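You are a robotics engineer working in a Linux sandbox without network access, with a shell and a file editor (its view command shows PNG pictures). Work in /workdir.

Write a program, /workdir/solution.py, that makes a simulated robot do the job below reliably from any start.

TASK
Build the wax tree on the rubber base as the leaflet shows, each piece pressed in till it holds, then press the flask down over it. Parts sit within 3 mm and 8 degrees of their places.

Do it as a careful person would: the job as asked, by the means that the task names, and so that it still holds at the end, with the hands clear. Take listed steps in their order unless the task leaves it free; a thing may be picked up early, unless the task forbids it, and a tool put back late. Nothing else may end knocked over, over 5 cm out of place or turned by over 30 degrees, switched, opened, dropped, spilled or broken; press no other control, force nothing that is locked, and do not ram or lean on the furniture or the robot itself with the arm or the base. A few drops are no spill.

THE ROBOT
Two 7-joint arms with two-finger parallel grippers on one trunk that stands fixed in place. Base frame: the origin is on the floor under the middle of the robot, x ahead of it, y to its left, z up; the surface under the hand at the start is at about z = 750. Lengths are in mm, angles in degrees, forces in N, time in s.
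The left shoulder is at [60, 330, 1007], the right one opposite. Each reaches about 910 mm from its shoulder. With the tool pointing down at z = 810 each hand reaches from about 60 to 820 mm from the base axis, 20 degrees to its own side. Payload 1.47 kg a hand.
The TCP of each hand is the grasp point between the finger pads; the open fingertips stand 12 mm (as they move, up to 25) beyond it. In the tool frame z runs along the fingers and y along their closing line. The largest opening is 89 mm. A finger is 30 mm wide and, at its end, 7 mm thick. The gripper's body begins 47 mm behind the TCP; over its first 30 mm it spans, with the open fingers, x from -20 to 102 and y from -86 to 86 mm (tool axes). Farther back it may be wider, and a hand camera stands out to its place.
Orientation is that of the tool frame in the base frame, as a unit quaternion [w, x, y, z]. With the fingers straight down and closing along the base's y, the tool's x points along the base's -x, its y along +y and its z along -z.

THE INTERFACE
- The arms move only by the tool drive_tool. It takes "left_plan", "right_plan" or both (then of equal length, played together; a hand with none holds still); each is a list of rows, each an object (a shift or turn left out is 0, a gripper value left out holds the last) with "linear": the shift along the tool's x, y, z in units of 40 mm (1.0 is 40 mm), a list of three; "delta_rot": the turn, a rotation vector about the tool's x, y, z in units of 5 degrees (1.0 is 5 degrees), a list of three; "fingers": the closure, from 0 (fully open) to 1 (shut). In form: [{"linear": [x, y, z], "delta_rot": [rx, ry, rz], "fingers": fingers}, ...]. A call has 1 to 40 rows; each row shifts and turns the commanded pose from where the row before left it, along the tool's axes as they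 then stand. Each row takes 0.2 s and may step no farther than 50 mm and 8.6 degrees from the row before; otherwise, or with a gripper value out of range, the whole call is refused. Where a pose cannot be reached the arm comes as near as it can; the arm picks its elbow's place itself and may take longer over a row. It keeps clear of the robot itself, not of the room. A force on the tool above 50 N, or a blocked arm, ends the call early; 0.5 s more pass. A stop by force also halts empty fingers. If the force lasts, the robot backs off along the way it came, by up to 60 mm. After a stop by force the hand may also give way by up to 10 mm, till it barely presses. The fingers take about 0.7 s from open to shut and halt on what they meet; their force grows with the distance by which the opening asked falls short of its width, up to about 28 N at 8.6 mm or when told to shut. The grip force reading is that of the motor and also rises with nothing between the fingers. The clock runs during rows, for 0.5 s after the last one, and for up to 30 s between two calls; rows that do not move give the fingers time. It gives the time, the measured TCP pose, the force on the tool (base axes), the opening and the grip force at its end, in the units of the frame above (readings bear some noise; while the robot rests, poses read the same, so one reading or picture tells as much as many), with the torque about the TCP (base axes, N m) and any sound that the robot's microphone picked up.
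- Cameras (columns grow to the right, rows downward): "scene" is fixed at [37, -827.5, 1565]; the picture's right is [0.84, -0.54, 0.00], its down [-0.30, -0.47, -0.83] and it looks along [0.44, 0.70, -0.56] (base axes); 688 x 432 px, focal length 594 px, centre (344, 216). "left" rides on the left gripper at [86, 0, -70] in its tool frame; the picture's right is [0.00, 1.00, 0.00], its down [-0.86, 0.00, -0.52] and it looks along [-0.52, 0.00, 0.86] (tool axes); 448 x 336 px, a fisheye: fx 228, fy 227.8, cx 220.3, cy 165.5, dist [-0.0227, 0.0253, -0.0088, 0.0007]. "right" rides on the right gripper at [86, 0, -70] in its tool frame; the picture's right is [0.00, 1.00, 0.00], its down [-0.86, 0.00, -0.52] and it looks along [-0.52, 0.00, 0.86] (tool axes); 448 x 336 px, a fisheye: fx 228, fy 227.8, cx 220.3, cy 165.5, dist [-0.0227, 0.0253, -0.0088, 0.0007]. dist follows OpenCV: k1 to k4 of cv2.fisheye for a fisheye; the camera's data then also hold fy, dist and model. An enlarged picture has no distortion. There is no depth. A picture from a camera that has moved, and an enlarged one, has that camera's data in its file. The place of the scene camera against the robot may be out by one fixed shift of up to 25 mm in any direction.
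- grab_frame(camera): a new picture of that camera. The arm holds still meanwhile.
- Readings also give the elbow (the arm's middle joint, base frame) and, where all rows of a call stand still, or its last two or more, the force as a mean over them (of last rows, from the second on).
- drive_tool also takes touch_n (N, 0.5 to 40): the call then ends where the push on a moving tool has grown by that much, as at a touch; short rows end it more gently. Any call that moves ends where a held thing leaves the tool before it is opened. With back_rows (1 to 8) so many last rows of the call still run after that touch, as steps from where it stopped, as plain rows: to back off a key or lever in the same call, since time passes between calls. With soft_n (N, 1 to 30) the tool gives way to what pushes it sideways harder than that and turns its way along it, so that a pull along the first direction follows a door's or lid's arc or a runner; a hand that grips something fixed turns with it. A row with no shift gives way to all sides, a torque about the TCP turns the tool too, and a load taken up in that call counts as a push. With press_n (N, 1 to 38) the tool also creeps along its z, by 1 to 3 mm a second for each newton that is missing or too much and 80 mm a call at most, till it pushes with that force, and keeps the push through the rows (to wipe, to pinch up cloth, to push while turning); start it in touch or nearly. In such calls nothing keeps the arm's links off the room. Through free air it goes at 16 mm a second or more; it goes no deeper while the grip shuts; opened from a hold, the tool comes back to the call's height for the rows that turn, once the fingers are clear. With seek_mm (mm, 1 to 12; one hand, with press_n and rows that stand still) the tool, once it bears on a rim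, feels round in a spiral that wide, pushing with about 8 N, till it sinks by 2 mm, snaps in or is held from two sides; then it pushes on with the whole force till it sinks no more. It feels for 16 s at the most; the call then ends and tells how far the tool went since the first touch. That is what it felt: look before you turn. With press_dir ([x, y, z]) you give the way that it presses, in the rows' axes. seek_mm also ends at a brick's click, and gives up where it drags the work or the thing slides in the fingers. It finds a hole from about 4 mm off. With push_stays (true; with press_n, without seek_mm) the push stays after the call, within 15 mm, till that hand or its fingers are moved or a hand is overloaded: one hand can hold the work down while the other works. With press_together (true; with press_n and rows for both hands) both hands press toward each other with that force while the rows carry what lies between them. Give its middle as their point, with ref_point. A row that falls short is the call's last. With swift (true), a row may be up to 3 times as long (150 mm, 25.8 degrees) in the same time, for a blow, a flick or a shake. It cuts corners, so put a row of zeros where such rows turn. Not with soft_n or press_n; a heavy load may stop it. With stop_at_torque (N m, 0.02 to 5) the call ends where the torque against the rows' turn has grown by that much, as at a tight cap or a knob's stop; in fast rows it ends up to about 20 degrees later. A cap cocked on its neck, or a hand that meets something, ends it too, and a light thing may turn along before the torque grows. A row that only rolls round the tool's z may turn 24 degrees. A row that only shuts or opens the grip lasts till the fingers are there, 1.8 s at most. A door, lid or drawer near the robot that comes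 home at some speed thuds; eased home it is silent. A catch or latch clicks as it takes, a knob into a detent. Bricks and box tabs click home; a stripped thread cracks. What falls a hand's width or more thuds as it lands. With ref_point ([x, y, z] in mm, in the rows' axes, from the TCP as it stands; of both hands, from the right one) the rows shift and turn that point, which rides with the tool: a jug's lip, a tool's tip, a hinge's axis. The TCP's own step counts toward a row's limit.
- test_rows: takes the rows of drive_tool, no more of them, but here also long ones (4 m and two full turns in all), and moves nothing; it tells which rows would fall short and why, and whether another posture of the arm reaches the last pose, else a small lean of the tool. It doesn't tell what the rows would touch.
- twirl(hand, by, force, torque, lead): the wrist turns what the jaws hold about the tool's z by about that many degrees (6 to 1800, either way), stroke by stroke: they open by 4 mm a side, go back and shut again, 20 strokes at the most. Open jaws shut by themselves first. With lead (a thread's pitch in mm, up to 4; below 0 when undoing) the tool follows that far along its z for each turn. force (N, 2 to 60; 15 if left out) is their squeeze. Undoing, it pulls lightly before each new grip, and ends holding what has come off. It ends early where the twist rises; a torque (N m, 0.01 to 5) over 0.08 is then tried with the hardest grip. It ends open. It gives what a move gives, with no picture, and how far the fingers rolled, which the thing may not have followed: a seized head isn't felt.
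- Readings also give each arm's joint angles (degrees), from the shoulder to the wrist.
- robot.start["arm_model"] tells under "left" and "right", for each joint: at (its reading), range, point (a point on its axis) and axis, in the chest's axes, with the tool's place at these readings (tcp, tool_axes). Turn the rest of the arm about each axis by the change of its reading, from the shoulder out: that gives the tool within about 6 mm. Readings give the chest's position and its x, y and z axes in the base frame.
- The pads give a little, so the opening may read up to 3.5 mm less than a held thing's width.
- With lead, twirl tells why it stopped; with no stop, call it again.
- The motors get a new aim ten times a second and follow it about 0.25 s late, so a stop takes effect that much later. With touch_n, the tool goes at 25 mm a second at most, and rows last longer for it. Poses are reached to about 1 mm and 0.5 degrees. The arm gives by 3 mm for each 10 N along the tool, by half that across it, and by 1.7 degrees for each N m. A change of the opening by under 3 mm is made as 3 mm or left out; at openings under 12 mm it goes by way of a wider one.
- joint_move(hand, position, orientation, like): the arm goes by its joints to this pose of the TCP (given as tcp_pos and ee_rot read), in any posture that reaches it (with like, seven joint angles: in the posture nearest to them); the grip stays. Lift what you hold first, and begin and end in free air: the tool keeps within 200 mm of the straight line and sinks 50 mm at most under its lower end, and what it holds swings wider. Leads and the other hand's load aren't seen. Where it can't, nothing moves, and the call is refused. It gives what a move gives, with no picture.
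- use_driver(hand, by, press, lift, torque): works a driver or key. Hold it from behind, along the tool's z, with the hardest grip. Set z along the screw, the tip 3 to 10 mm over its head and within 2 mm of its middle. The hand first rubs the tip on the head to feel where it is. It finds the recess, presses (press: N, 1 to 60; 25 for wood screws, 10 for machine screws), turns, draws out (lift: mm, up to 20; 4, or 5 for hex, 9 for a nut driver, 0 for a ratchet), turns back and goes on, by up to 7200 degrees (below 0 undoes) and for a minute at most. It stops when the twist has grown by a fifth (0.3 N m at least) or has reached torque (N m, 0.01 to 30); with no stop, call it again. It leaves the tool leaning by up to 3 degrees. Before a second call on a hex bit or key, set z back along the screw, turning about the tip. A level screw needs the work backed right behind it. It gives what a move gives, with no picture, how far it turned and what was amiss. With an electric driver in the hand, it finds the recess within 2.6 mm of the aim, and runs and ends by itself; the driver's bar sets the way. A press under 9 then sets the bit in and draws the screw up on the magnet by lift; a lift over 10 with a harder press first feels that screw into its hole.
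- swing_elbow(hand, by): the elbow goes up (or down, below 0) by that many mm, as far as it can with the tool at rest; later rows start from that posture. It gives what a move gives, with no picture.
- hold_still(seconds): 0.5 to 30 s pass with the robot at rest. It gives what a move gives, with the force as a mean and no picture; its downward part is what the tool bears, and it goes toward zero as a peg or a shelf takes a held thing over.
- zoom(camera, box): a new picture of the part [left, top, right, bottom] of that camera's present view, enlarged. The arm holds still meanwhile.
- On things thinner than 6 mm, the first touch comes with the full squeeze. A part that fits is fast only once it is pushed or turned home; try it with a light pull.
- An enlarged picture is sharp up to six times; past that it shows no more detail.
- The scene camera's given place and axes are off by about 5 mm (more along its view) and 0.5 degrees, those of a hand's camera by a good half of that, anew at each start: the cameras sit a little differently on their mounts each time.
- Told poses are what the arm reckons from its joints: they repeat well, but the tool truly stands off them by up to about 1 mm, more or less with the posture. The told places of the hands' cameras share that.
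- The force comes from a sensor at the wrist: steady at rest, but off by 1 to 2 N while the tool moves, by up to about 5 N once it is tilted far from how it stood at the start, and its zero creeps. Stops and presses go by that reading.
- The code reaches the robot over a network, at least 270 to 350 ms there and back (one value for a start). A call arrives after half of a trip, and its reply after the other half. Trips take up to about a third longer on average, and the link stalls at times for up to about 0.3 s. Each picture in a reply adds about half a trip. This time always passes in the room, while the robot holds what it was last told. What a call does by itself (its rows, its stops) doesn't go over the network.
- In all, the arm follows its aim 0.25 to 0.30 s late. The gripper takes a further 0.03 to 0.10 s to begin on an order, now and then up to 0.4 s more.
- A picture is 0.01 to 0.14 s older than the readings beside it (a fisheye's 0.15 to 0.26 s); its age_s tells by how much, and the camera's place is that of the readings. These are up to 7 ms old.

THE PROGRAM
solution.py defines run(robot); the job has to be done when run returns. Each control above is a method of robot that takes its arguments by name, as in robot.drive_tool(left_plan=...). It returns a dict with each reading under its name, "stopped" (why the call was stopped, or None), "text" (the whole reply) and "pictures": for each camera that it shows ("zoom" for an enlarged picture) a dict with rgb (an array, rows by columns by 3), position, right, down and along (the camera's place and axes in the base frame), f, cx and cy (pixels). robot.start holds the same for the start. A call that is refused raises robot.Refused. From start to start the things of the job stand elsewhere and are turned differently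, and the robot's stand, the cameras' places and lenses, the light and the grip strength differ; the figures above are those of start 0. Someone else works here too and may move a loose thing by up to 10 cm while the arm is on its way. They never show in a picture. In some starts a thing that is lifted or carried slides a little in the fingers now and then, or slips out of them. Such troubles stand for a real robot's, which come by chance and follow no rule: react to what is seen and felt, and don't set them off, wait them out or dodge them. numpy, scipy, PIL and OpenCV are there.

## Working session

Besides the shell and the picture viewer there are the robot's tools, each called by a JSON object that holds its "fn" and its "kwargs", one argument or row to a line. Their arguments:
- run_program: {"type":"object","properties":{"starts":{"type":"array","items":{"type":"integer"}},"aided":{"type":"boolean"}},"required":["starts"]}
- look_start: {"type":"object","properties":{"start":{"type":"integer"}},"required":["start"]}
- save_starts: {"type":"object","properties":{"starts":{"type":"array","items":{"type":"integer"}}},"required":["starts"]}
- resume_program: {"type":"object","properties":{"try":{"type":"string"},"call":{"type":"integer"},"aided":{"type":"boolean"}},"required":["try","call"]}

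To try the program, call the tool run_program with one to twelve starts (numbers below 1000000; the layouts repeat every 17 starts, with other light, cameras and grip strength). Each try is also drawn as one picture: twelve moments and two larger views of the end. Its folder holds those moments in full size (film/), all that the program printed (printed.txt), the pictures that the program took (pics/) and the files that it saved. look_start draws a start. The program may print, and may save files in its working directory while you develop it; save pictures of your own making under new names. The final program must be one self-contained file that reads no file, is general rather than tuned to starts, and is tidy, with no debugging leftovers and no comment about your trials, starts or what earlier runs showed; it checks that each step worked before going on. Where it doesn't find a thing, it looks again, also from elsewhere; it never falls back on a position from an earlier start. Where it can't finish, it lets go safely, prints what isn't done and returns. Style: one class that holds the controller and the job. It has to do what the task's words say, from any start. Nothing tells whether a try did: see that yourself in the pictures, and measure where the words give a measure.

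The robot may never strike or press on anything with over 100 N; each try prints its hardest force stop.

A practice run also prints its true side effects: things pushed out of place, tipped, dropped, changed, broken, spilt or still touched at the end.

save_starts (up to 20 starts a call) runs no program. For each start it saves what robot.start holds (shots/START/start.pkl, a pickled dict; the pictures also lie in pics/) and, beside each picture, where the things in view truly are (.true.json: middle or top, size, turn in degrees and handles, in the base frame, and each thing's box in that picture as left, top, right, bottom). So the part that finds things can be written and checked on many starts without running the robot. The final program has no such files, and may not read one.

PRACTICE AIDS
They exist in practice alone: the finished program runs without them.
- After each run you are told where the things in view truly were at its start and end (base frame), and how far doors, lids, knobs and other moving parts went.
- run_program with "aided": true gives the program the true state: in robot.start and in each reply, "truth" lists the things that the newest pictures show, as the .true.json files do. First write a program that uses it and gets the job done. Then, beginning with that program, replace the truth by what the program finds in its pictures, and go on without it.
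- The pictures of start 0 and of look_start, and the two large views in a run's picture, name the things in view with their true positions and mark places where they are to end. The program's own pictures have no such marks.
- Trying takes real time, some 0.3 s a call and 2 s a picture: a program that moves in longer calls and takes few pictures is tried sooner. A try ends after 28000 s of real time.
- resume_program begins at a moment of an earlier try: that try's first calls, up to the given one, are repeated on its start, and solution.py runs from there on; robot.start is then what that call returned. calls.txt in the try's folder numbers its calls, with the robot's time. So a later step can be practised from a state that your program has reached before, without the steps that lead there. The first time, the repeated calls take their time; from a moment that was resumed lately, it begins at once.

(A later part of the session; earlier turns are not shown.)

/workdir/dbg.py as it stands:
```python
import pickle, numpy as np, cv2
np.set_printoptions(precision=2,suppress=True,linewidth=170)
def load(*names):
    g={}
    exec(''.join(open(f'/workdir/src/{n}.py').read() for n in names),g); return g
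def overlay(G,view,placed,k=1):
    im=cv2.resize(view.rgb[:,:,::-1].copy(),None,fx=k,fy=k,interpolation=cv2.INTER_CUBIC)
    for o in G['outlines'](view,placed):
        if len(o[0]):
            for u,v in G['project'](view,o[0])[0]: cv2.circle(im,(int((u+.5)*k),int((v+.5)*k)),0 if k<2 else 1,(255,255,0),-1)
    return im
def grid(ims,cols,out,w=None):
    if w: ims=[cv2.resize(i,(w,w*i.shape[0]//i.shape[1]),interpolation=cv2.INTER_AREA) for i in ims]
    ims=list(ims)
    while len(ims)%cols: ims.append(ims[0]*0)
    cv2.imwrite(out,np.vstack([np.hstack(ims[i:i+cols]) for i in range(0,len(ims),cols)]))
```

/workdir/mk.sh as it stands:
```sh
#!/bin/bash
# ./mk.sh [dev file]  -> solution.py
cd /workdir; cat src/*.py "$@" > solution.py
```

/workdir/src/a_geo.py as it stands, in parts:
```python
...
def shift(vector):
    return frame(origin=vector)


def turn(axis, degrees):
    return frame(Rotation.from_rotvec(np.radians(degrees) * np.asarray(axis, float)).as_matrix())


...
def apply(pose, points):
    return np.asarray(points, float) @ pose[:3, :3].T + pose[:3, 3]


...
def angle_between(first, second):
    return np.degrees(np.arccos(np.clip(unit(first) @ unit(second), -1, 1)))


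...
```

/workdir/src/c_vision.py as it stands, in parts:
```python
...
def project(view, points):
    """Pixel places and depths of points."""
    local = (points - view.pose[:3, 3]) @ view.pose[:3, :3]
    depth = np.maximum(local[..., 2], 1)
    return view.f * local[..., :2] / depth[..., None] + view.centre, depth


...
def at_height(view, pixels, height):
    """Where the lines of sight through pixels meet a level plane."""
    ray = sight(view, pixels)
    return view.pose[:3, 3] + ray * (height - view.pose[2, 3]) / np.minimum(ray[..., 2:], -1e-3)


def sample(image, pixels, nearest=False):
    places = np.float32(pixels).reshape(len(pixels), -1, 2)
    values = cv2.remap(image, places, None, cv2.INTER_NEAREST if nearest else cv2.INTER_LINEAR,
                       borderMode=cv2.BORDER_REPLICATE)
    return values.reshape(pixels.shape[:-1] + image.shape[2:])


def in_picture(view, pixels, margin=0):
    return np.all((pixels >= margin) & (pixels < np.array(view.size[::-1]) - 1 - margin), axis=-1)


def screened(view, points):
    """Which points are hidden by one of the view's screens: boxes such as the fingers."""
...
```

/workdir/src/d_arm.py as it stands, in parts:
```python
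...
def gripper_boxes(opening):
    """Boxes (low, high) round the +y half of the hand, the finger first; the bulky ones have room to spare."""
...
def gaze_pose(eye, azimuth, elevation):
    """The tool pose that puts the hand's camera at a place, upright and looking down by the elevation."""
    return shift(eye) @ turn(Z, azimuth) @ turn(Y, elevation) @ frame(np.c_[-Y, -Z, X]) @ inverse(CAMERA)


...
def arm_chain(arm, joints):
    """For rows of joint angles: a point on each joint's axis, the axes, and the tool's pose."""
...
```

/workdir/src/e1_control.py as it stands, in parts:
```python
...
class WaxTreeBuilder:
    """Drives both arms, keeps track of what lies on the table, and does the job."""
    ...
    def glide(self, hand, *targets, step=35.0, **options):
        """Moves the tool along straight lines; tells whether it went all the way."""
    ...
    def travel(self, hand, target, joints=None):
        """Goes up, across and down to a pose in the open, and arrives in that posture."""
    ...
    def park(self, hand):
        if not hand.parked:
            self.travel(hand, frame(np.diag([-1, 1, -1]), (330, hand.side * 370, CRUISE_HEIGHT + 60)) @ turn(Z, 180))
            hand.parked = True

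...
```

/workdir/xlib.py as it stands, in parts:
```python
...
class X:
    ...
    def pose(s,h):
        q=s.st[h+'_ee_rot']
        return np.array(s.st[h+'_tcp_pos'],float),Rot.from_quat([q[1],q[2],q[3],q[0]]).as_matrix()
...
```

{"fn": "run_program", "kwargs": {
  "starts": [9,10,11,12,13,14,15,16],
  "aided": true
}}

```text
start 9: the program ran to its end; ended at 44 s after 35 calls; force stops 0; side effects: none; picture: runs/010_start9/film.png
truly, at the start (base frame, mm): rubber sprue base middle [594.0, 126.0, 762.0], turned -174.0 degrees; wax stem middle [562.0, 439.0, 756.0], turned 41.0 degrees; red wax tier middle [484.0, 392.0, 778.0], turned -76.0 degrees; wax band middle [435.0, 24.0, 772.0], turned -90.0 degrees; wax band middle [475.0, -24.0, 772.0], turned -90.0 degrees; wax band middle [515.0, 24.0, 772.0], turned -90.0 degrees; wax band middle [555.0, -24.0, 772.0], turned -90.0 degrees; wax band middle [595.0, 24.0, 772.0], turned -90.0 degrees; yellow wax tier middle [369.0, 254.0, 773.0], turned 136.0 degrees; wax signet middle [431.0, 112.0, 753.0], turned 8.0 degrees; wax signet middle [498.0, 209.0, 753.0], turned -9.0 degrees; wax signet middle [708.0, 164.0, 753.0], turned 55.0 degrees; wax signet middle [411.0, 177.0, 753.0], turned 18.0 degrees; wax signet middle [712.0, -22.0, 753.0], turned 155.0 degrees; wax dome middle [500.0, -224.0, 754.0], turned 80.0 degrees; perforated flask middle [489.0, -117.0, 794.0], turned -112.0 degrees
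truly, at the end (base frame, mm): rubber sprue base middle [594.0, 126.0, 762.0], turned -174.0 degrees; wax stem middle [562.0, 439.0, 756.0], turned 41.0 degrees; red wax tier middle [484.0, 392.0, 778.0], turned -76.0 degrees; wax band middle [435.0, 24.0, 772.0], turned -90.0 degrees; wax band middle [475.0, -24.0, 772.0], turned -90.0 degrees; wax band middle [515.0, 24.0, 772.0], turned -90.0 degrees; wax band middle [555.0, -24.0, 772.0], turned -90.0 degrees; wax band middle [595.0, 24.0, 772.0], turned -90.0 degrees; yellow wax tier middle [369.0, 254.0, 773.0], turned 136.0 degrees; wax signet middle [431.0, 112.0, 753.0], turned 8.0 degrees; wax signet middle [498.0, 209.0, 753.0], turned -9.0 degrees; wax signet middle [708.0, 164.0, 753.0], turned 55.0 degrees; wax signet middle [411.0, 177.0, 753.0], turned 18.0 degrees; wax signet middle [712.0, -22.0, 753.0], turned 155.0 degrees; wax dome middle [500.0, -224.0, 754.0], turned 80.0 degrees; perforated flask middle [489.0, -117.0, 794.0], turned -112.0 degrees

start 10: the program ran to its end; ended at 44 s after 35 calls; force stops 0; side effects: none; picture: runs/010_start10/film.png
truly, at the start (base frame, mm): rubber sprue base middle [717.0, 85.0, 762.0], turned -90.0 degrees; wax stem middle [679.0, 208.0, 756.0], turned 143.0 degrees; red wax tier middle [537.0, 385.0, 784.0], turned -81.0 degrees; wax band middle [584.0, -31.0, 772.0], turned -83.0 degrees; wax band middle [630.0, -74.0, 772.0], turned -83.0 degrees; wax band middle [664.0, -22.0, 772.0], turned -83.0 degrees; wax band middle [709.0, -65.0, 772.0], turned -83.0 degrees; wax band middle [743.0, -12.0, 772.0], turned -83.0 degrees; yellow wax tier middle [746.0, 351.0, 782.0], turned -121.0 degrees; wax signet middle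 [767.0, 198.0, 753.0], turned 47.0 degrees; wax signet middle [742.0, -129.0, 753.0], turned 97.0 degrees; wax signet middle [805.0, -293.0, 753.0], turned 98.0 degrees; wax signet middle [596.0, 188.0, 753.0], turned -139.0 degrees; wax signet middle [510.0, -161.0, 753.0], turned 73.0 degrees; wax dome middle [831.0, 75.0, 754.0], turned 177.0 degrees; perforated flask middle [637.0, -248.0, 794.0], turned -125.0 degrees
truly, at the end (base frame, mm): rubber sprue base middle [717.0, 85.0, 762.0], turned -90.0 degrees; wax stem middle [679.0, 208.0, 756.0], turned 143.0 degrees; red wax tier middle [537.0, 385.0, 784.0], turned -81.0 degrees; wax band middle [584.0, -31.0, 772.0], turned -83.0 degrees; wax band middle [630.0, -74.0, 772.0], turned -83.0 degrees; wax band middle [664.0, -22.0, 772.0], turned -83.0 degrees; wax band middle [709.0, -65.0, 772.0], turned -83.0 degrees; wax band middle [743.0, -12.0, 772.0], turned -83.0 degrees; yellow wax tier middle [746.0, 351.0, 782.0], turned -121.0 degrees; wax signet middle [767.0, 198.0, 753.0], turned 47.0 degrees; wax signet middle [742.0, -129.0, 753.0], turned 97.0 degrees; wax signet middle [805.0, -293.0, 753.0], turned 98.0 degrees; wax signet middle [596.0, 188.0, 753.0], turned -139.0 degrees; wax signet middle [510.0, -161.0, 753.0], turned 73.0 degrees; wax dome middle [831.0, 75.0, 754.0], turned 177.0 degrees; perforated flask middle [637.0, -248.0, 794.0], turned -125.0 degrees

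start 11: the program ran to its end; ended at 45 s after 35 calls; force stops 0; side effects: none; picture: runs/010_start11/film.png
truly, at the start (base frame, mm): rubber sprue base middle [564.0, 230.0, 762.0], turned -82.0 degrees; wax stem middle [313.0, 459.0, 756.0], turned 10.0 degrees; red wax tier middle [324.0, 192.0, 778.0], turned -166.0 degrees; wax band middle [385.0, 74.0, 772.0], turned -90.0 degrees; wax band middle [425.0, 26.0, 772.0], turned -90.0 degrees; wax band middle [465.0, 74.0, 772.0], turned -90.0 degrees; wax band middle [505.0, 26.0, 772.0], turned -90.0 degrees; wax band middle [545.0, 74.0, 772.0], turned -90.0 degrees; yellow wax tier middle [406.0, 146.0, 773.0], turned -7.0 degrees; wax signet middle [308.0, 58.0, 753.0], turned -153.0 degrees; wax signet middle [529.0, -36.0, 753.0], turned 12.0 degrees; wax signet middle [367.0, -97.0, 753.0], turned 2.0 degrees; wax signet middle [451.0, 231.0, 753.0], turned -169.0 degrees; wax signet middle [446.0, -101.0, 753.0], turned 161.0 degrees; wax dome middle [603.0, 118.0, 754.0], turned 156.0 degrees; perforated flask middle [626.0, -149.0, 794.0], turned -81.0 degrees
truly, at the end (base frame, mm): rubber sprue base middle [564.0, 230.0, 762.0], turned -82.0 degrees; wax stem middle [313.0, 459.0, 756.0], turned 10.0 degrees; red wax tier middle [324.0, 192.0, 778.0], turned -166.0 degrees; wax band middle [385.0, 74.0, 772.0], turned -90.0 degrees; wax band middle [425.0, 26.0, 772.0], turned -90.0 degrees; wax band middle [465.0, 74.0, 772.0], turned -90.0 degrees; wax band middle [505.0, 26.0, 772.0], turned -90.0 degrees; wax band middle [545.0, 74.0, 772.0], turned -90.0 degrees; yellow wax tier middle [406.0, 146.0, 773.0], turned -7.0 degrees; wax signet middle [308.0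, 58.0, 753.0], turned -153.0 degrees; wax signet middle [529.0, -36.0, 753.0], turned 12.0 degrees; wax signet middle [367.0, -97.0, 753.0], turned 2.0 degrees; wax signet middle [451.0, 231.0, 753.0], turned -169.0 degrees; wax signet middle [446.0, -101.0, 753.0], turned 161.0 degrees; wax dome middle [603.0, 118.0, 754.0], turned 156.0 degrees; perforated flask middle [626.0, -149.0, 794.0], turned -81.0 degrees

start 12: the program ran to its end; ended at 43 s after 35 calls; force stops 0; side effects: none; picture: runs/010_start12/film.png
truly, at the start (base frame, mm): rubber sprue base middle [623.0, 89.0, 762.0], turned -28.0 degrees; wax stem middle [492.0, 370.0, 756.0], turned -167.0 degrees; red wax tier middle [582.0, 210.0, 786.0], turned -160.0 degrees; wax band middle [435.0, -26.0, 772.0], turned -90.0 degrees; wax band middle [475.0, -74.0, 772.0], turned -90.0 degrees; wax band middle [515.0, -26.0, 772.0], turned -90.0 degrees; wax band middle [555.0, -74.0, 772.0], turned -90.0 degrees; wax band middle [595.0, -26.0, 772.0], turned -90.0 degrees; yellow wax tier middle [383.0, 338.0, 773.0], turned -109.0 degrees; wax signet middle [465.0, 106.0, 753.0], turned 44.0 degrees; wax signet middle [381.0, 172.0, 753.0], turned 12.0 degrees; wax signet middle [492.0, 51.0, 753.0], turned 96.0 degrees; wax signet middle [471.0, -147.0, 753.0], turned -94.0 degrees; wax signet middle [390.0, 60.0, 753.0], turned -93.0 degrees; wax dome middle [395.0, 120.0, 754.0], turned 176.0 degrees; perforated flask middle [659.0, -226.0, 794.0], turned -128.0 degrees
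truly, at the end (base frame, mm): rubber sprue base middle [623.0, 89.0, 762.0], turned -28.0 degrees; wax stem middle [492.0, 370.0, 756.0], turned -167.0 degrees; red wax tier middle [582.0, 210.0, 786.0], turned -160.0 degrees; wax band middle [435.0, -26.0, 772.0], turned -90.0 degrees; wax band middle [475.0, -74.0, 772.0], turned -90.0 degrees; wax band middle [515.0, -26.0, 772.0], turned -90.0 degrees; wax band middle [555.0, -74.0, 772.0], turned -90.0 degrees; wax band middle [595.0, -26.0, 772.0], turned -90.0 degrees; yellow wax tier middle [383.0, 338.0, 773.0], turned -109.0 degrees; wax signet middle [465.0, 106.0, 753.0], turned 44.0 degrees; wax signet middle [381.0, 172.0, 753.0], turned 12.0 degrees; wax signet middle [492.0, 51.0, 753.0], turned 96.0 degrees; wax signet middle [471.0, -147.0, 753.0], turned -94.0 degrees; wax signet middle [390.0, 60.0, 753.0], turned -93.0 degrees; wax dome middle [395.0, 120.0, 754.0], turned 176.0 degrees; perforated flask middle [659.0, -226.0, 794.0], turned -128.0 degrees

start 13: the program ran to its end; ended at 42 s after 35 calls; force stops 0; side effects: none; picture: runs/010_start13/film.png
truly, at the start (base frame, mm): rubber sprue base middle [655.0, 221.0, 762.0], turned 94.0 degrees; wax stem middle [684.0, 131.0, 756.0], turned 131.0 degrees; red wax tier middle [624.0, 387.0, 792.0], turned -10.0 degrees; wax band middle [535.0, 74.0, 772.0], turned -90.0 degrees; wax band middle [575.0, 26.0, 772.0], turned -90.0 degrees; wax band middle [615.0, 74.0, 772.0], turned -90.0 degrees; wax band middle [655.0, 26.0, 772.0], turned -90.0 degrees; wax band middle [695.0, 74.0, 772.0], turned -90.0 degrees; yellow wax tier middle [739.0, 353.0, 780.0], turned 55.0 degrees; wax signet middle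 [556.0, 175.0, 753.0], turned 124.0 degrees; wax signet middle [702.0, -142.0, 753.0], turned 1.0 degrees; wax signet middle [702.0, -47.0, 753.0], turned 170.0 degrees; wax signet middle [748.0, 201.0, 753.0], turned 84.0 degrees; wax signet middle [469.0, 117.0, 753.0], turned 120.0 degrees; wax dome middle [501.0, 233.0, 754.0], turned 6.0 degrees; perforated flask middle [545.0, -95.0, 794.0], turned 33.0 degrees
truly, at the end (base frame, mm): rubber sprue base middle [655.0, 221.0, 762.0], turned 94.0 degrees; wax stem middle [684.0, 131.0, 756.0], turned 131.0 degrees; red wax tier middle [624.0, 387.0, 792.0], turned -10.0 degrees; wax band middle [535.0, 74.0, 772.0], turned -90.0 degrees; wax band middle [575.0, 26.0, 772.0], turned -90.0 degrees; wax band middle [615.0, 74.0, 772.0], turned -90.0 degrees; wax band middle [655.0, 26.0, 772.0], turned -90.0 degrees; wax band middle [695.0, 74.0, 772.0], turned -90.0 degrees; yellow wax tier middle [739.0, 353.0, 780.0], turned 55.0 degrees; wax signet middle [556.0, 175.0, 753.0], turned 124.0 degrees; wax signet middle [702.0, -142.0, 753.0], turned 1.0 degrees; wax signet middle [702.0, -47.0, 753.0], turned 170.0 degrees; wax signet middle [748.0, 201.0, 753.0], turned 84.0 degrees; wax signet middle [469.0, 117.0, 753.0], turned 120.0 degrees; wax dome middle [501.0, 233.0, 754.0], turned 6.0 degrees; perforated flask middle [545.0, -95.0, 794.0], turned 33.0 degrees

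start 14: the program ran to its end; ended at 42 s after 35 calls; force stops 0; side effects: none; picture: runs/010_start14/film.png
truly, at the start (base frame, mm): rubber sprue base middle [648.0, 147.0, 762.0], turned -90.0 degrees; wax stem middle [734.0, 234.0, 756.0], turned 75.0 degrees; red wax tier middle [631.0, 419.0, 785.0], turned -75.0 degrees; wax band middle [480.0, 53.0, 772.0], turned -91.0 degrees; wax band middle [519.0, 4.0, 772.0], turned -91.0 degrees; wax band middle [560.0, 51.0, 772.0], turned -91.0 degrees; wax band middle [599.0, 3.0, 772.0], turned -91.0 degrees; wax band middle [640.0, 50.0, 772.0], turned -91.0 degrees; yellow wax tier middle [479.0, 178.0, 773.0], turned 131.0 degrees; wax signet middle [407.0, 14.0, 753.0], turned 65.0 degrees; wax signet middle [399.0, 137.0, 753.0], turned 81.0 degrees; wax signet middle [708.0, -105.0, 753.0], turned 169.0 degrees; wax signet middle [646.0, -76.0, 753.0], turned 57.0 degrees; wax dome middle [683.0, 286.0, 754.0], turned -65.0 degrees; perforated flask middle [503.0, -168.0, 794.0], turned 141.0 degrees; tier board middle [524.0, 323.0, 760.0], turned -71.0 degrees
truly, at the end (base frame, mm): rubber sprue base middle [648.0, 147.0, 762.0], turned -90.0 degrees; wax stem middle [734.0, 234.0, 756.0], turned 75.0 degrees; red wax tier middle [631.0, 419.0, 785.0], turned -75.0 degrees; wax band middle [480.0, 53.0, 772.0], turned -91.0 degrees; wax band middle [519.0, 4.0, 772.0], turned -91.0 degrees; wax band middle [560.0, 51.0, 772.0], turned -91.0 degrees; wax band middle [599.0, 3.0, 772.0], turned -91.0 degrees; wax band middle [640.0, 50.0, 772.0], turned -91.0 degrees; yellow wax tier middle [479.0, 178.0, 773.0], turned 131.0 degrees; wax signet middle [407.0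, 14.0, 753.0], turned 65.0 degrees; wax signet middle [399.0, 137.0, 753.0], turned 81.0 degrees; wax signet middle [708.0, -105.0, 753.0], turned 169.0 degrees; wax signet middle [646.0, -76.0, 753.0], turned 57.0 degrees; wax dome middle [683.0, 286.0, 754.0], turned -65.0 degrees; perforated flask middle [503.0, -168.0, 794.0], turned 141.0 degrees; tier board middle [524.0, 323.0, 760.0], turned -71.0 degrees
truly, parts that move: white order box lid flap turns from 90 (shut) to 0 (open) degrees: 0 at the start, 0 to 0 on the way, 0 at the end; white order box left lid wing turns from 90 (shut) to 0 (open) degrees: 0 at the start, 0 to 0 on the way, 0 at the end

start 15: the program ran to its end; ended at 42 s after 35 calls; force stops 0; side effects: none; picture: runs/010_start15/film.png
truly, at the start (base frame, mm): rubber sprue base middle [377.0, 83.0, 762.0], turned -158.0 degrees; wax stem middle [662.0, 105.0, 756.0], turned 82.0 degrees; red wax tier middle [504.0, 150.0, 778.0], turned -93.0 degrees; wax band middle [353.0, -25.0, 772.0], turned -90.0 degrees; wax band middle [393.0, -73.0, 772.0], turned -90.0 degrees; wax band middle [433.0, -25.0, 772.0], turned -90.0 degrees; wax band middle [473.0, -73.0, 772.0], turned -90.0 degrees; wax band middle [513.0, -25.0, 772.0], turned -90.0 degrees; yellow wax tier middle [310.0, 267.0, 773.0], turned -31.0 degrees; wax signet middle [376.0, -188.0, 753.0], turned 30.0 degrees; wax signet middle [514.0, 64.0, 753.0], turned -56.0 degrees; wax signet middle [461.0, -178.0, 753.0], turned 86.0 degrees; wax signet middle [640.0, -19.0, 753.0], turned -141.0 degrees; wax signet middle [603.0, 178.0, 753.0], turned 108.0 degrees; wax dome middle [642.0, 245.0, 754.0], turned 89.0 degrees; perforated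 flask middle [605.0, -233.0, 794.0], turned 24.0 degrees
truly, at the end (base frame, mm): rubber sprue base middle [377.0, 83.0, 762.0], turned -158.0 degrees; wax stem middle [662.0, 105.0, 756.0], turned 82.0 degrees; red wax tier middle [504.0, 150.0, 778.0], turned -93.0 degrees; wax band middle [353.0, -25.0, 772.0], turned -90.0 degrees; wax band middle [393.0, -73.0, 772.0], turned -90.0 degrees; wax band middle [433.0, -25.0, 772.0], turned -90.0 degrees; wax band middle [473.0, -73.0, 772.0], turned -90.0 degrees; wax band middle [513.0, -25.0, 772.0], turned -90.0 degrees; yellow wax tier middle [310.0, 267.0, 773.0], turned -31.0 degrees; wax signet middle [376.0, -188.0, 753.0], turned 30.0 degrees; wax signet middle [514.0, 64.0, 753.0], turned -56.0 degrees; wax signet middle [461.0, -178.0, 753.0], turned 86.0 degrees; wax signet middle [640.0, -19.0, 753.0], turned -141.0 degrees; wax signet middle [603.0, 178.0, 753.0], turned 108.0 degrees; wax dome middle [642.0, 245.0, 754.0], turned 89.0 degrees; perforated flask middle [605.0, -233.0, 794.0], turned 24.0 degrees

start 16: the program ran to its end; ended at 42 s after 35 calls; force stops 0; side effects: none; picture: runs/010_start16/film.png
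truly, at the start (base frame, mm): rubber sprue base middle [602.0, 124.0, 762.0], turned -171.0 degrees; wax stem middle [417.0, 192.0, 756.0], turned 114.0 degrees; red wax tier middle [555.0, 377.0, 784.0], turned 114.0 degrees; wax band middle [485.0, -26.0, 772.0], turned -90.0 degrees; wax band middle [525.0, -74.0, 772.0], turned -90.0 degrees; wax band middle [565.0, -26.0, 772.0], turned -90.0 degrees; wax band middle [605.0, -74.0, 772.0], turned -90.0 degrees; wax band middle [645.0, -26.0, 772.0], turned -90.0 degrees; yellow wax tier middle [594.0, 230.0, 781.0], turned -168.0 degrees; wax signet middle [450.0, -141.0, 753.0], turned 166.0 degrees; wax signet middle [423.0, 101.0, 753.0], turned 4.0 degrees; wax signet middle [420.0, 0.0, 753.0], turned -20.0 degrees; wax signet middle [494.0, 81.0, 753.0], turned -21.0 degrees; wax signet middle [478.0, 204.0, 753.0], turned 92.0 degrees; wax dome middle [573.0, -137.0, 754.0], turned -165.0 degrees; perforated flask middle [694.0, -229.0, 794.0], turned 30.0 degrees
truly, at the end (base frame, mm): rubber sprue base middle [602.0, 124.0, 762.0], turned -171.0 degrees; wax stem middle [417.0, 192.0, 756.0], turned 114.0 degrees; red wax tier middle [555.0, 377.0, 784.0], turned 114.0 degrees; wax band middle [485.0, -26.0, 772.0], turned -90.0 degrees; wax band middle [525.0, -74.0, 772.0], turned -90.0 degrees; wax band middle [565.0, -26.0, 772.0], turned -90.0 degrees; wax band middle [605.0, -74.0, 772.0], turned -90.0 degrees; wax band middle [645.0, -26.0, 772.0], turned -90.0 degrees; yellow wax tier middle [594.0, 230.0, 781.0], turned -168.0 degrees; wax signet middle [450.0, -141.0, 753.0], turned 166.0 degrees; wax signet middle [423.0, 101.0, 753.0], turned 4.0 degrees; wax signet middle [420.0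, 0.0, 753.0], turned -20.0 degrees; wax signet middle [494.0, 81.0, 753.0], turned -21.0 degrees; wax signet middle [478.0, 204.0, 753.0], turned 92.0 degrees; wax dome middle [573.0, -137.0, 754.0], turned -165.0 degrees; perforated flask middle [694.0, -229.0, 794.0], turned 30.0 degrees
```

```bash
cd /workdir; cat >> dbg.py <<'E'
def survey(n):
    return pickle.load(open(f'/workdir/runs/{9 if n<9 else 10:03d}_start{n}/log.pkl','rb'))
E
python3 - <<'E'
from dbg import *
ims=[]
for n in range(17):
    for l in survey(n):
        if 'flask' in l['name']: ims.append(l['pic']['rgb'][:,:,::-1].copy())
print(len(ims)); grid(ims,6,'v/a.png',300)
E
```

```text
17
```

View /workdir/v/a.png

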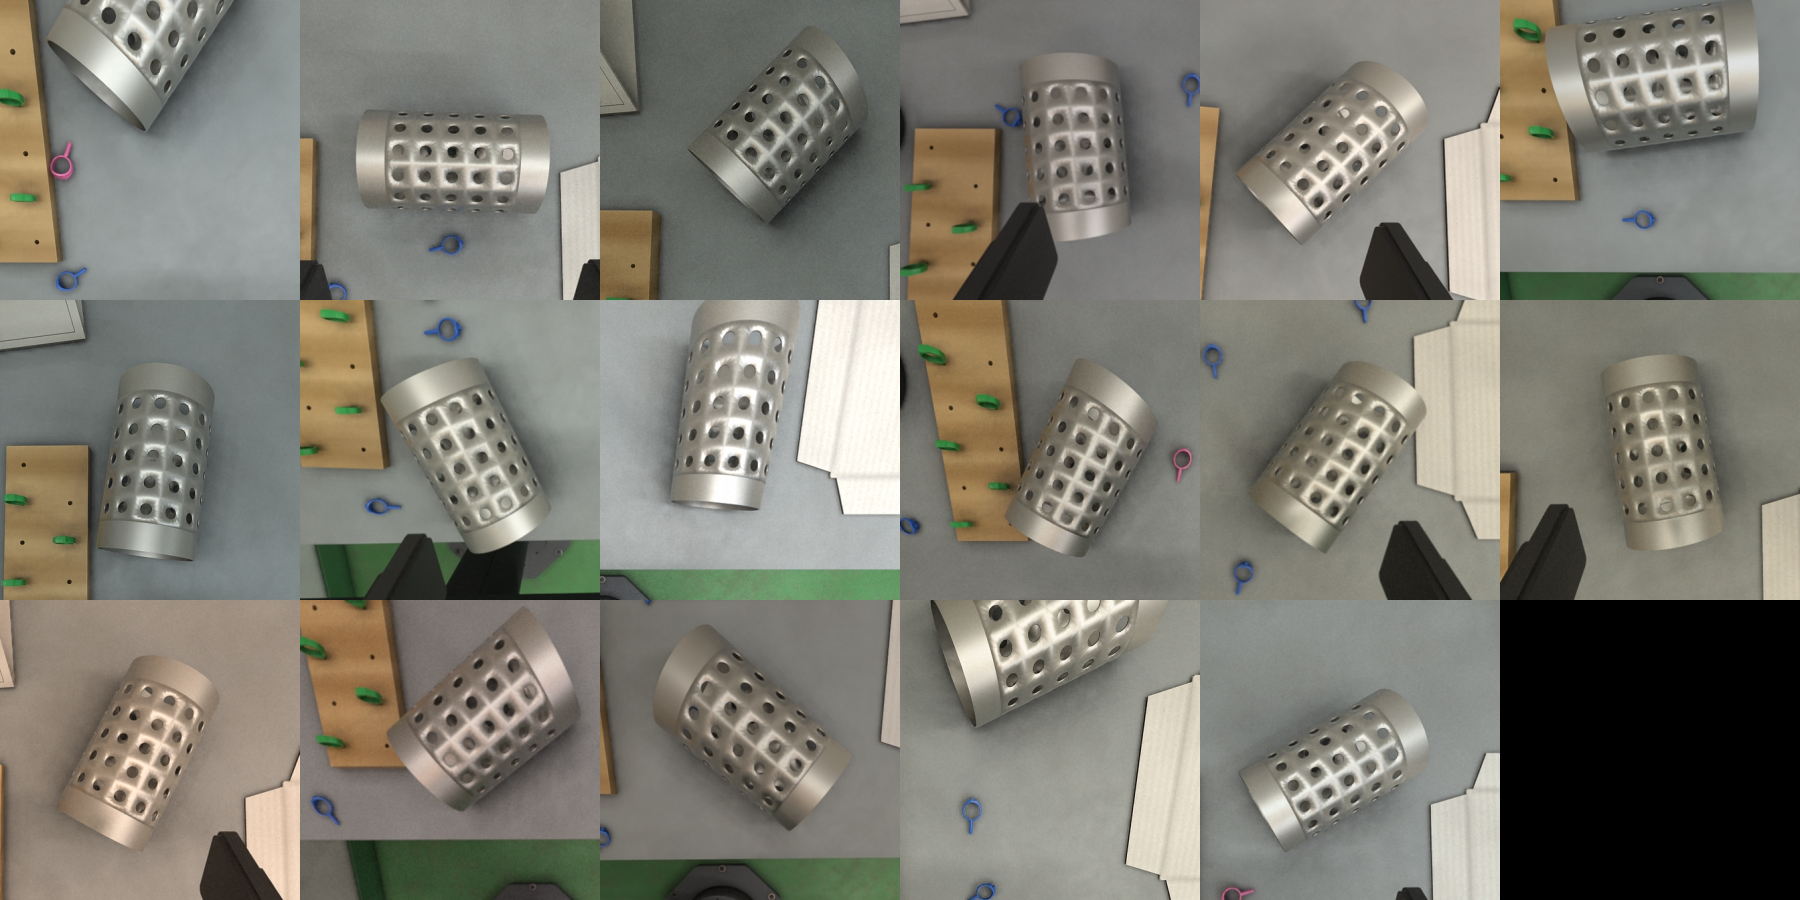

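```bash
cd /workdir; cat >> dbg.py <<'E'
def toview(G,l,bal=(1,1,1)):
    v=G['make_view'](l['pic'],l['pose'],bal); v.tool=l['tool']; return v
E
python3 - <<'E'
from dbg import *
G=load('a_geo','b_shapes','c_vision','d_arm'); globals().update(G)
ims=[]
for n in (1,2,6,10,11,16):
    for l in survey(n):
        if 'flask' in l['name']:
            t=[t for t in l['truth'] if 'flask' in t['name']][0]
            v=toview(G,l)
            best=None
            T=shift(np.array(t['centre'])+[0,0,.5])@turn(Z,t['yaw']+90)@turn(Y,90)
            zz,aa=np.meshgrid(np.arange(-85,85,1/3),np.radians(np.arange(100,260,.5)))
            P=apply(T,np.stack([44.5*np.cos(aa),44.5*np.sin(aa),zz],-1))
            im=sample(v.rgb,project(v,P)[0])[:,:,::-1].copy()
            for z in (-75,-54,0,54,75): cv2.line(im,(int((z+85)*3),0),(int((z+85)*3),320),(0,0,255),1)
            ims.append(im)
grid(ims,3,'v/a.png')
for n in (0,5,12):
    for l in survey(n):
        if l['name']=='survey':
            v=toview(G,l); px=np.stack(np.meshgrid(np.arange(0,448,4),np.arange(0,300,4)),-1).reshape(-1,2)
            P=at_height(v,px,750); m=(P[:,0]>490)&(P[:,0]<660)&(P[:,1]<500)
            print(n,l['hand'],np.median(v.rgb[px[m,1],px[m,0]],axis=0),np.median(v.hue[px[m,1],px[m,0]],axis=0)*100)
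E
```

```text
0 right [136.  136.5 131. ] [33.57 32.59]
0 right [149. 149. 143.] [33.55 32.63]
0 left [112. 116. 104.] [32.28 33.73]
0 left [109. 112. 101.] [32.92 33.17]
0 left [126. 124. 115.] [32.41 33.64]
0 left [120. 123. 121.] [32.31 33.72]
5 right [170. 166. 157.] [33.86 32.44]
5 right [141. 139. 132.] [33.84 32.45]
5 left [126. 125. 112.] [33.64 32.56]
5 left [121. 119. 104.] [34.   32.19]
5 left [142. 134. 120.] [33.78 32.49]
5 left [129. 127. 121.] [33.64 32.58]
12 right [172. 152. 132.] [36.78 29.91]
12 right [157. 140. 121.] [37.15 29.67]
12 left [137. 132. 114.] [34.36 32.19]
12 left [132. 128. 115.] [34.52 32.01]
12 left [138. 134. 122.] [34.36 32.19]
12 left [136. 133. 127.] [34.29 32.23]
```

View /workdir/v/a.png

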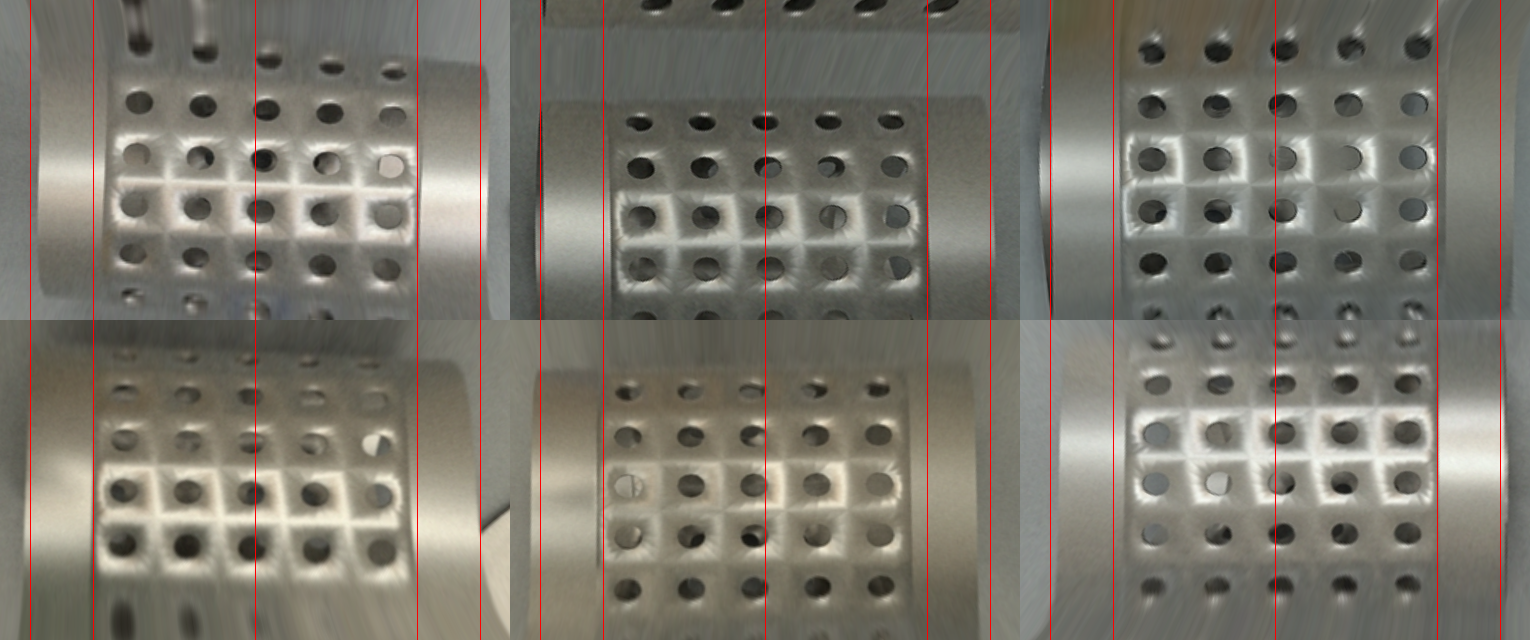

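```bash
cd /workdir; python3 - <<'E'
from dbg import *
G=load('a_geo','b_shapes','c_vision','d_arm'); globals().update(G)
ims=[]
xx,yy=np.meshgrid(np.arange(1000,250,-3.),np.arange(750,-480,-3.),indexing='ij')
P=np.dstack([xx,yy,xx*0+750])
for n in range(0,16):
    out=np.zeros(P.shape,np.uint8); best=np.full(xx.shape,1e9)
    for l in survey(n):
        if l['name']=='survey':
            v=toview(G,l)
            v.screens=[(v.tool,lo*s if s[1]>0 else np.array([lo[0],-hi[1],lo[2]]),hi if s[1]>0 else np.array([hi[0],-lo[1],hi[2]])) for lo,hi in gripper_boxes(88.8)[:7] for s in (np.ones(3),np.array([1,-1,1]))]
            px=project(v,P)[0]; ok=in_picture(v,px)&~screened(v,P.reshape(-1,3)).reshape(xx.shape)
            d=np.linalg.norm(P-v.pose[:3,3],axis=-1); m=ok&(d<best)
            out[m]=sample(v.rgb,px)[m][:,::-1]; best[m]=d[m]
    ims.append(out)
grid(ims,4,'v/a.png')
E
```

```text
(no output)
```

View /workdir/v/a.png

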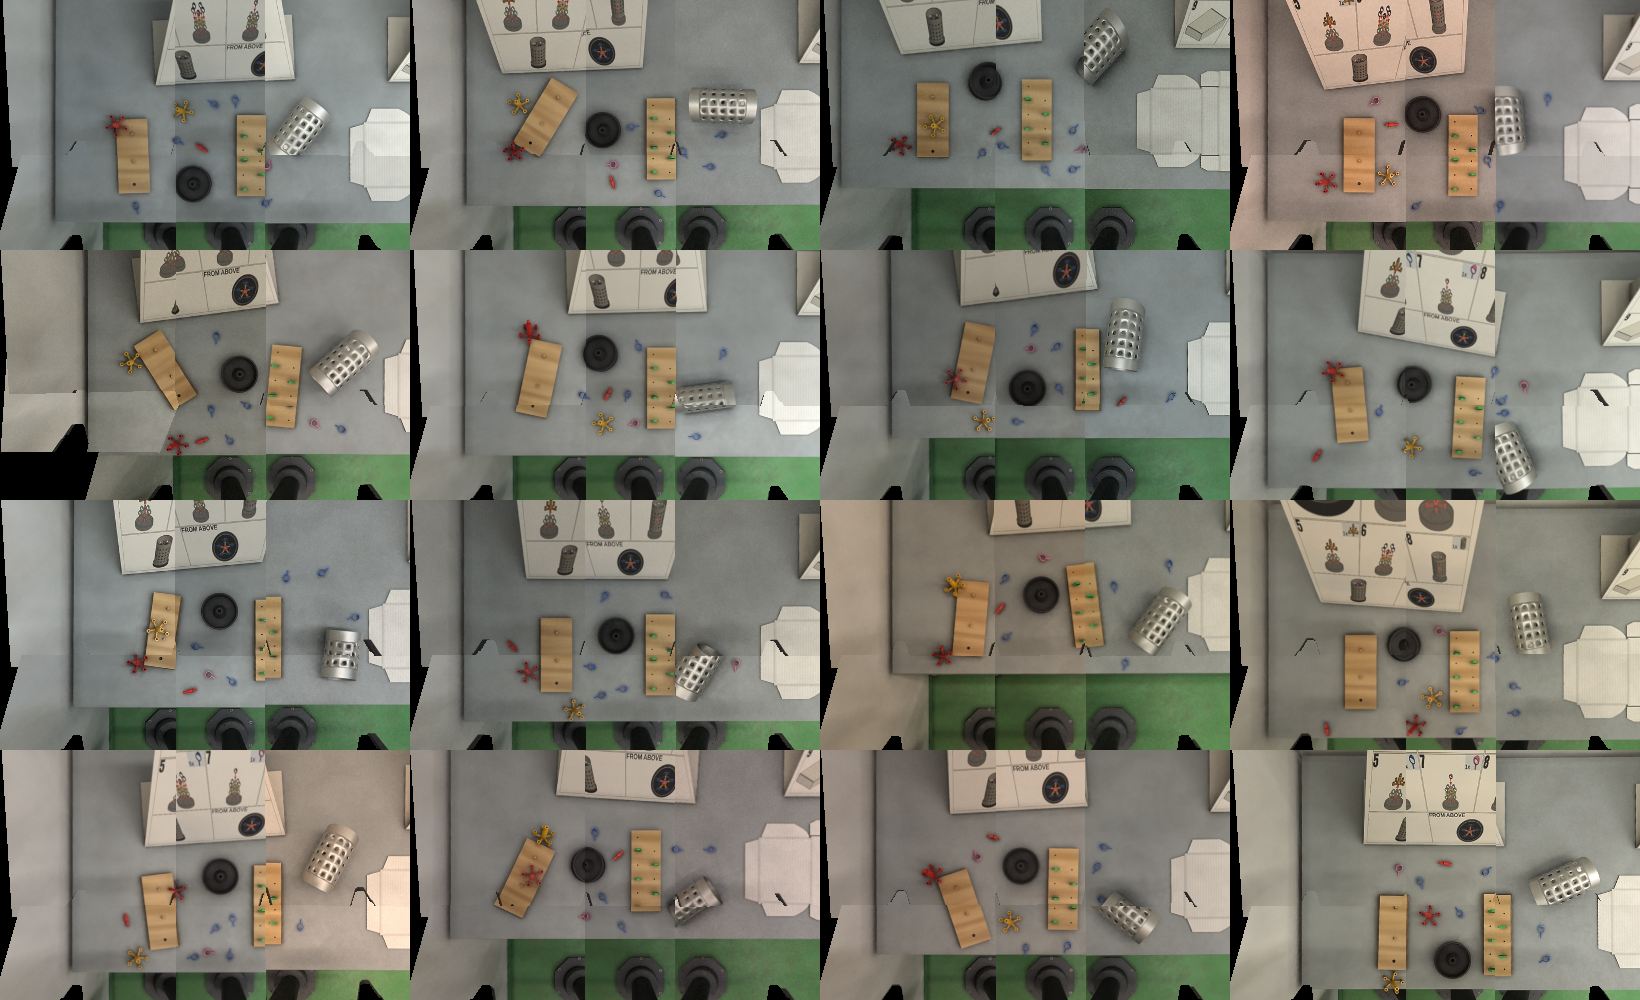

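```bash
cd /workdir; tail -12 runs/009_start4/calls.txt; python3 - <<'E'
from dbg import *
G=load('a_geo','b_shapes','c_vision','d_arm'); globals().update(G)
for n in range(17):
    print(n,[(l['pose'][:3,3].round().astype(int).tolist(),int(angle_between(l['pose'][:3,2],X))) for l in survey(n) if l['name']=='survey'])
ims=[l['pic']['rgb'][:,:,::-1] for l in survey(4) if l['name']=='survey'][-2:]+[l['pic']['rgb'][:,:,::-1] for l in survey(10) if l['name']=='survey'][-2:]
grid(ims,4,'v/a.png',400)
E
```

```text
24 29.2 s zoom
25 29.7 s zoom
26 32.2 s drive_tool
27 33.8 s drive_tool
28 34.2 s zoom
29 36.0 s drive_tool
30 36.4 s zoom
31 36.9 s zoom
32 39.7 s drive_tool
33 40.1 s zoom
34 41.8 s drive_tool
35 42.2 s zoom
0 [([450, -181, 1079], 104), ([621, -181, 1079], 87), ([450, 89, 1080], 104), ([621, 91, 1079], 87), ([621, 360, 1080], 86), ([450, 359, 1079], 104)]
1 [([450, -181, 1080], 104), ([619, -182, 1080], 86), ([450, 89, 1080], 104), ([619, 91, 1081], 86), ([620, 359, 1081], 87), ([450, 360, 1079], 104)]
2 [([451, -180, 1079], 104), ([621, -179, 1080], 87), ([450, 90, 1080], 105), ([620, 90, 1082], 86), ([620, 361, 1080], 87), ([450, 360, 1080], 105)]
3 [([449, -180, 1080], 104), ([620, -180, 1080], 87), ([450, 90, 1080], 104), ([620, 91, 1080], 87), ([621, 359, 1080], 87), ([450, 359, 1079], 104)]
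4 [([451, -180, 1081], 105), ([620, -179, 1080], 86), ([451, 91, 1079], 104), ([620, 90, 1080], 87), ([621, 360, 1080], 86), ([556, 358, 1082], 92)]
5 [([450, -179, 1079], 105), ([619, -181, 1080], 86), ([450, 91, 1080], 104), ([620, 90, 1080], 87), ([620, 360, 1080], 87), ([450, 359, 1079], 104)]
6 [([451, -179, 1080], 105), ([620, -181, 1081], 86), ([449, 90, 1080], 104), ([621, 89, 1080], 87), ([620, 360, 1080], 86), ([450, 359, 1080], 104)]
7 [([449, -178, 1080], 105), ([620, -179, 1080], 87), ([449, 89, 1080], 105), ([620, 91, 1080], 86), ([621, 360, 1081], 87), ([450, 360, 1080], 104)]
8 [([449, -179, 1080], 104), ([620, -181, 1080], 86), ([450, 90, 1080], 104), ([620, 90, 1079], 87), ([619, 360, 1080], 86), ([449, 360, 1080], 104)]
9 [([451, -180, 1080], 104), ([621, -180, 1079], 87), ([450, 91, 1080], 104), ([621, 90, 1080], 87), ([620, 360, 1080], 86), ([450, 360, 1079], 105)]
10 [([450, -180, 1080], 104), ([619, -179, 1079], 87), ([450, 88, 1080], 105), ([620, 92, 1080], 87), ([619, 359, 1081], 86), ([450, 359, 1081], 105)]
11 [([451, -180, 1080], 105), ([620, -181, 1082], 86), ([451, 90, 1080], 105), ([620, 90, 1081], 86), ([621, 360, 1080], 86), ([450, 359, 1080], 105)]
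12 [([452, -180, 1080], 104), ([622, -182, 1079], 87), ([450, 89, 1080], 105), ([620, 89, 1080], 86), ([620, 360, 1080], 86), ([450, 359, 1080], 104)]
13 [([450, -180, 1080], 104), ([621, -178, 1079], 87), ([451, 90, 1081], 104), ([620, 90, 1079], 87), ([620, 360, 1080], 86), ([451, 361, 1080], 104)]
14 [([448, -180, 1081], 104), ([619, -182, 1080], 86), ([450, 89, 1080], 104), ([619, 91, 1081], 86), ([620, 360, 1080], 87), ([450, 360, 1080], 105)]
15 [([450, -180, 1080], 105), ([619, -181, 1081], 86), ([450, 90, 1080], 104), ([619, 90, 1081], 86), ([620, 360, 1080], 86), ([450, 360, 1080], 104)]
16 [([450, -180, 1080], 105), ([620, -180, 1078], 87), ([450, 90, 1080], 105), ([621, 89, 1079], 87), ([620, 360, 1080], 87), ([450, 360, 1079], 104)]
```

View /workdir/runs/009_start4/film.png

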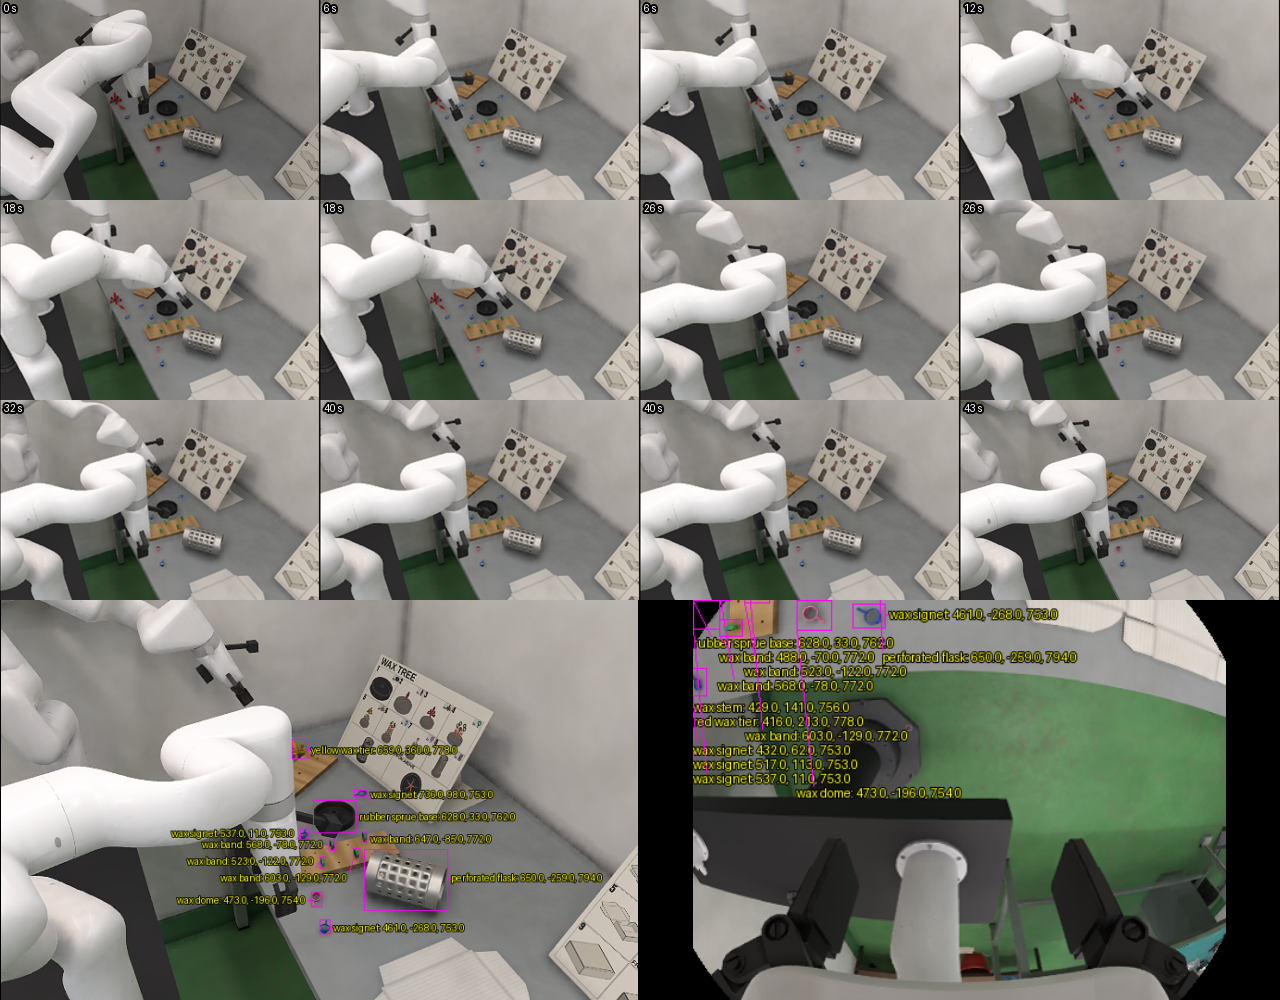

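```bash
cd /workdir; cat > dev/t1.py <<'E'
np.set_printoptions(precision=1,suppress=True,linewidth=170)
def run(robot):
    b=WaxTreeBuilder(robot); L,R=b.hands
    d0=b.drive
    def drive(h,rows,**k):
        r=d0(h,rows,**k); print(r['stopped'],r['left_elbow'],r['left_joint angles'],r['left_tcp_pos'],r['left_contact_force']); 
        if r['stopped']: print(r['text'][:600])
        return r
    b.drive=drive
    b.park(R)
    for k,(x,y,e) in enumerate([(450,90,105),(620,90,87),(620,360,87),(450,360,105)]):
        T=gaze_pose((x,y,1080),0,e)
        if k==0: b.travel(L,T)
        else: b.glide(L,T)
    print(arm_chain(L.arm,L.joints[None])[0])
E
./mk.sh dev/t1.py
```

```text
(no output)
```

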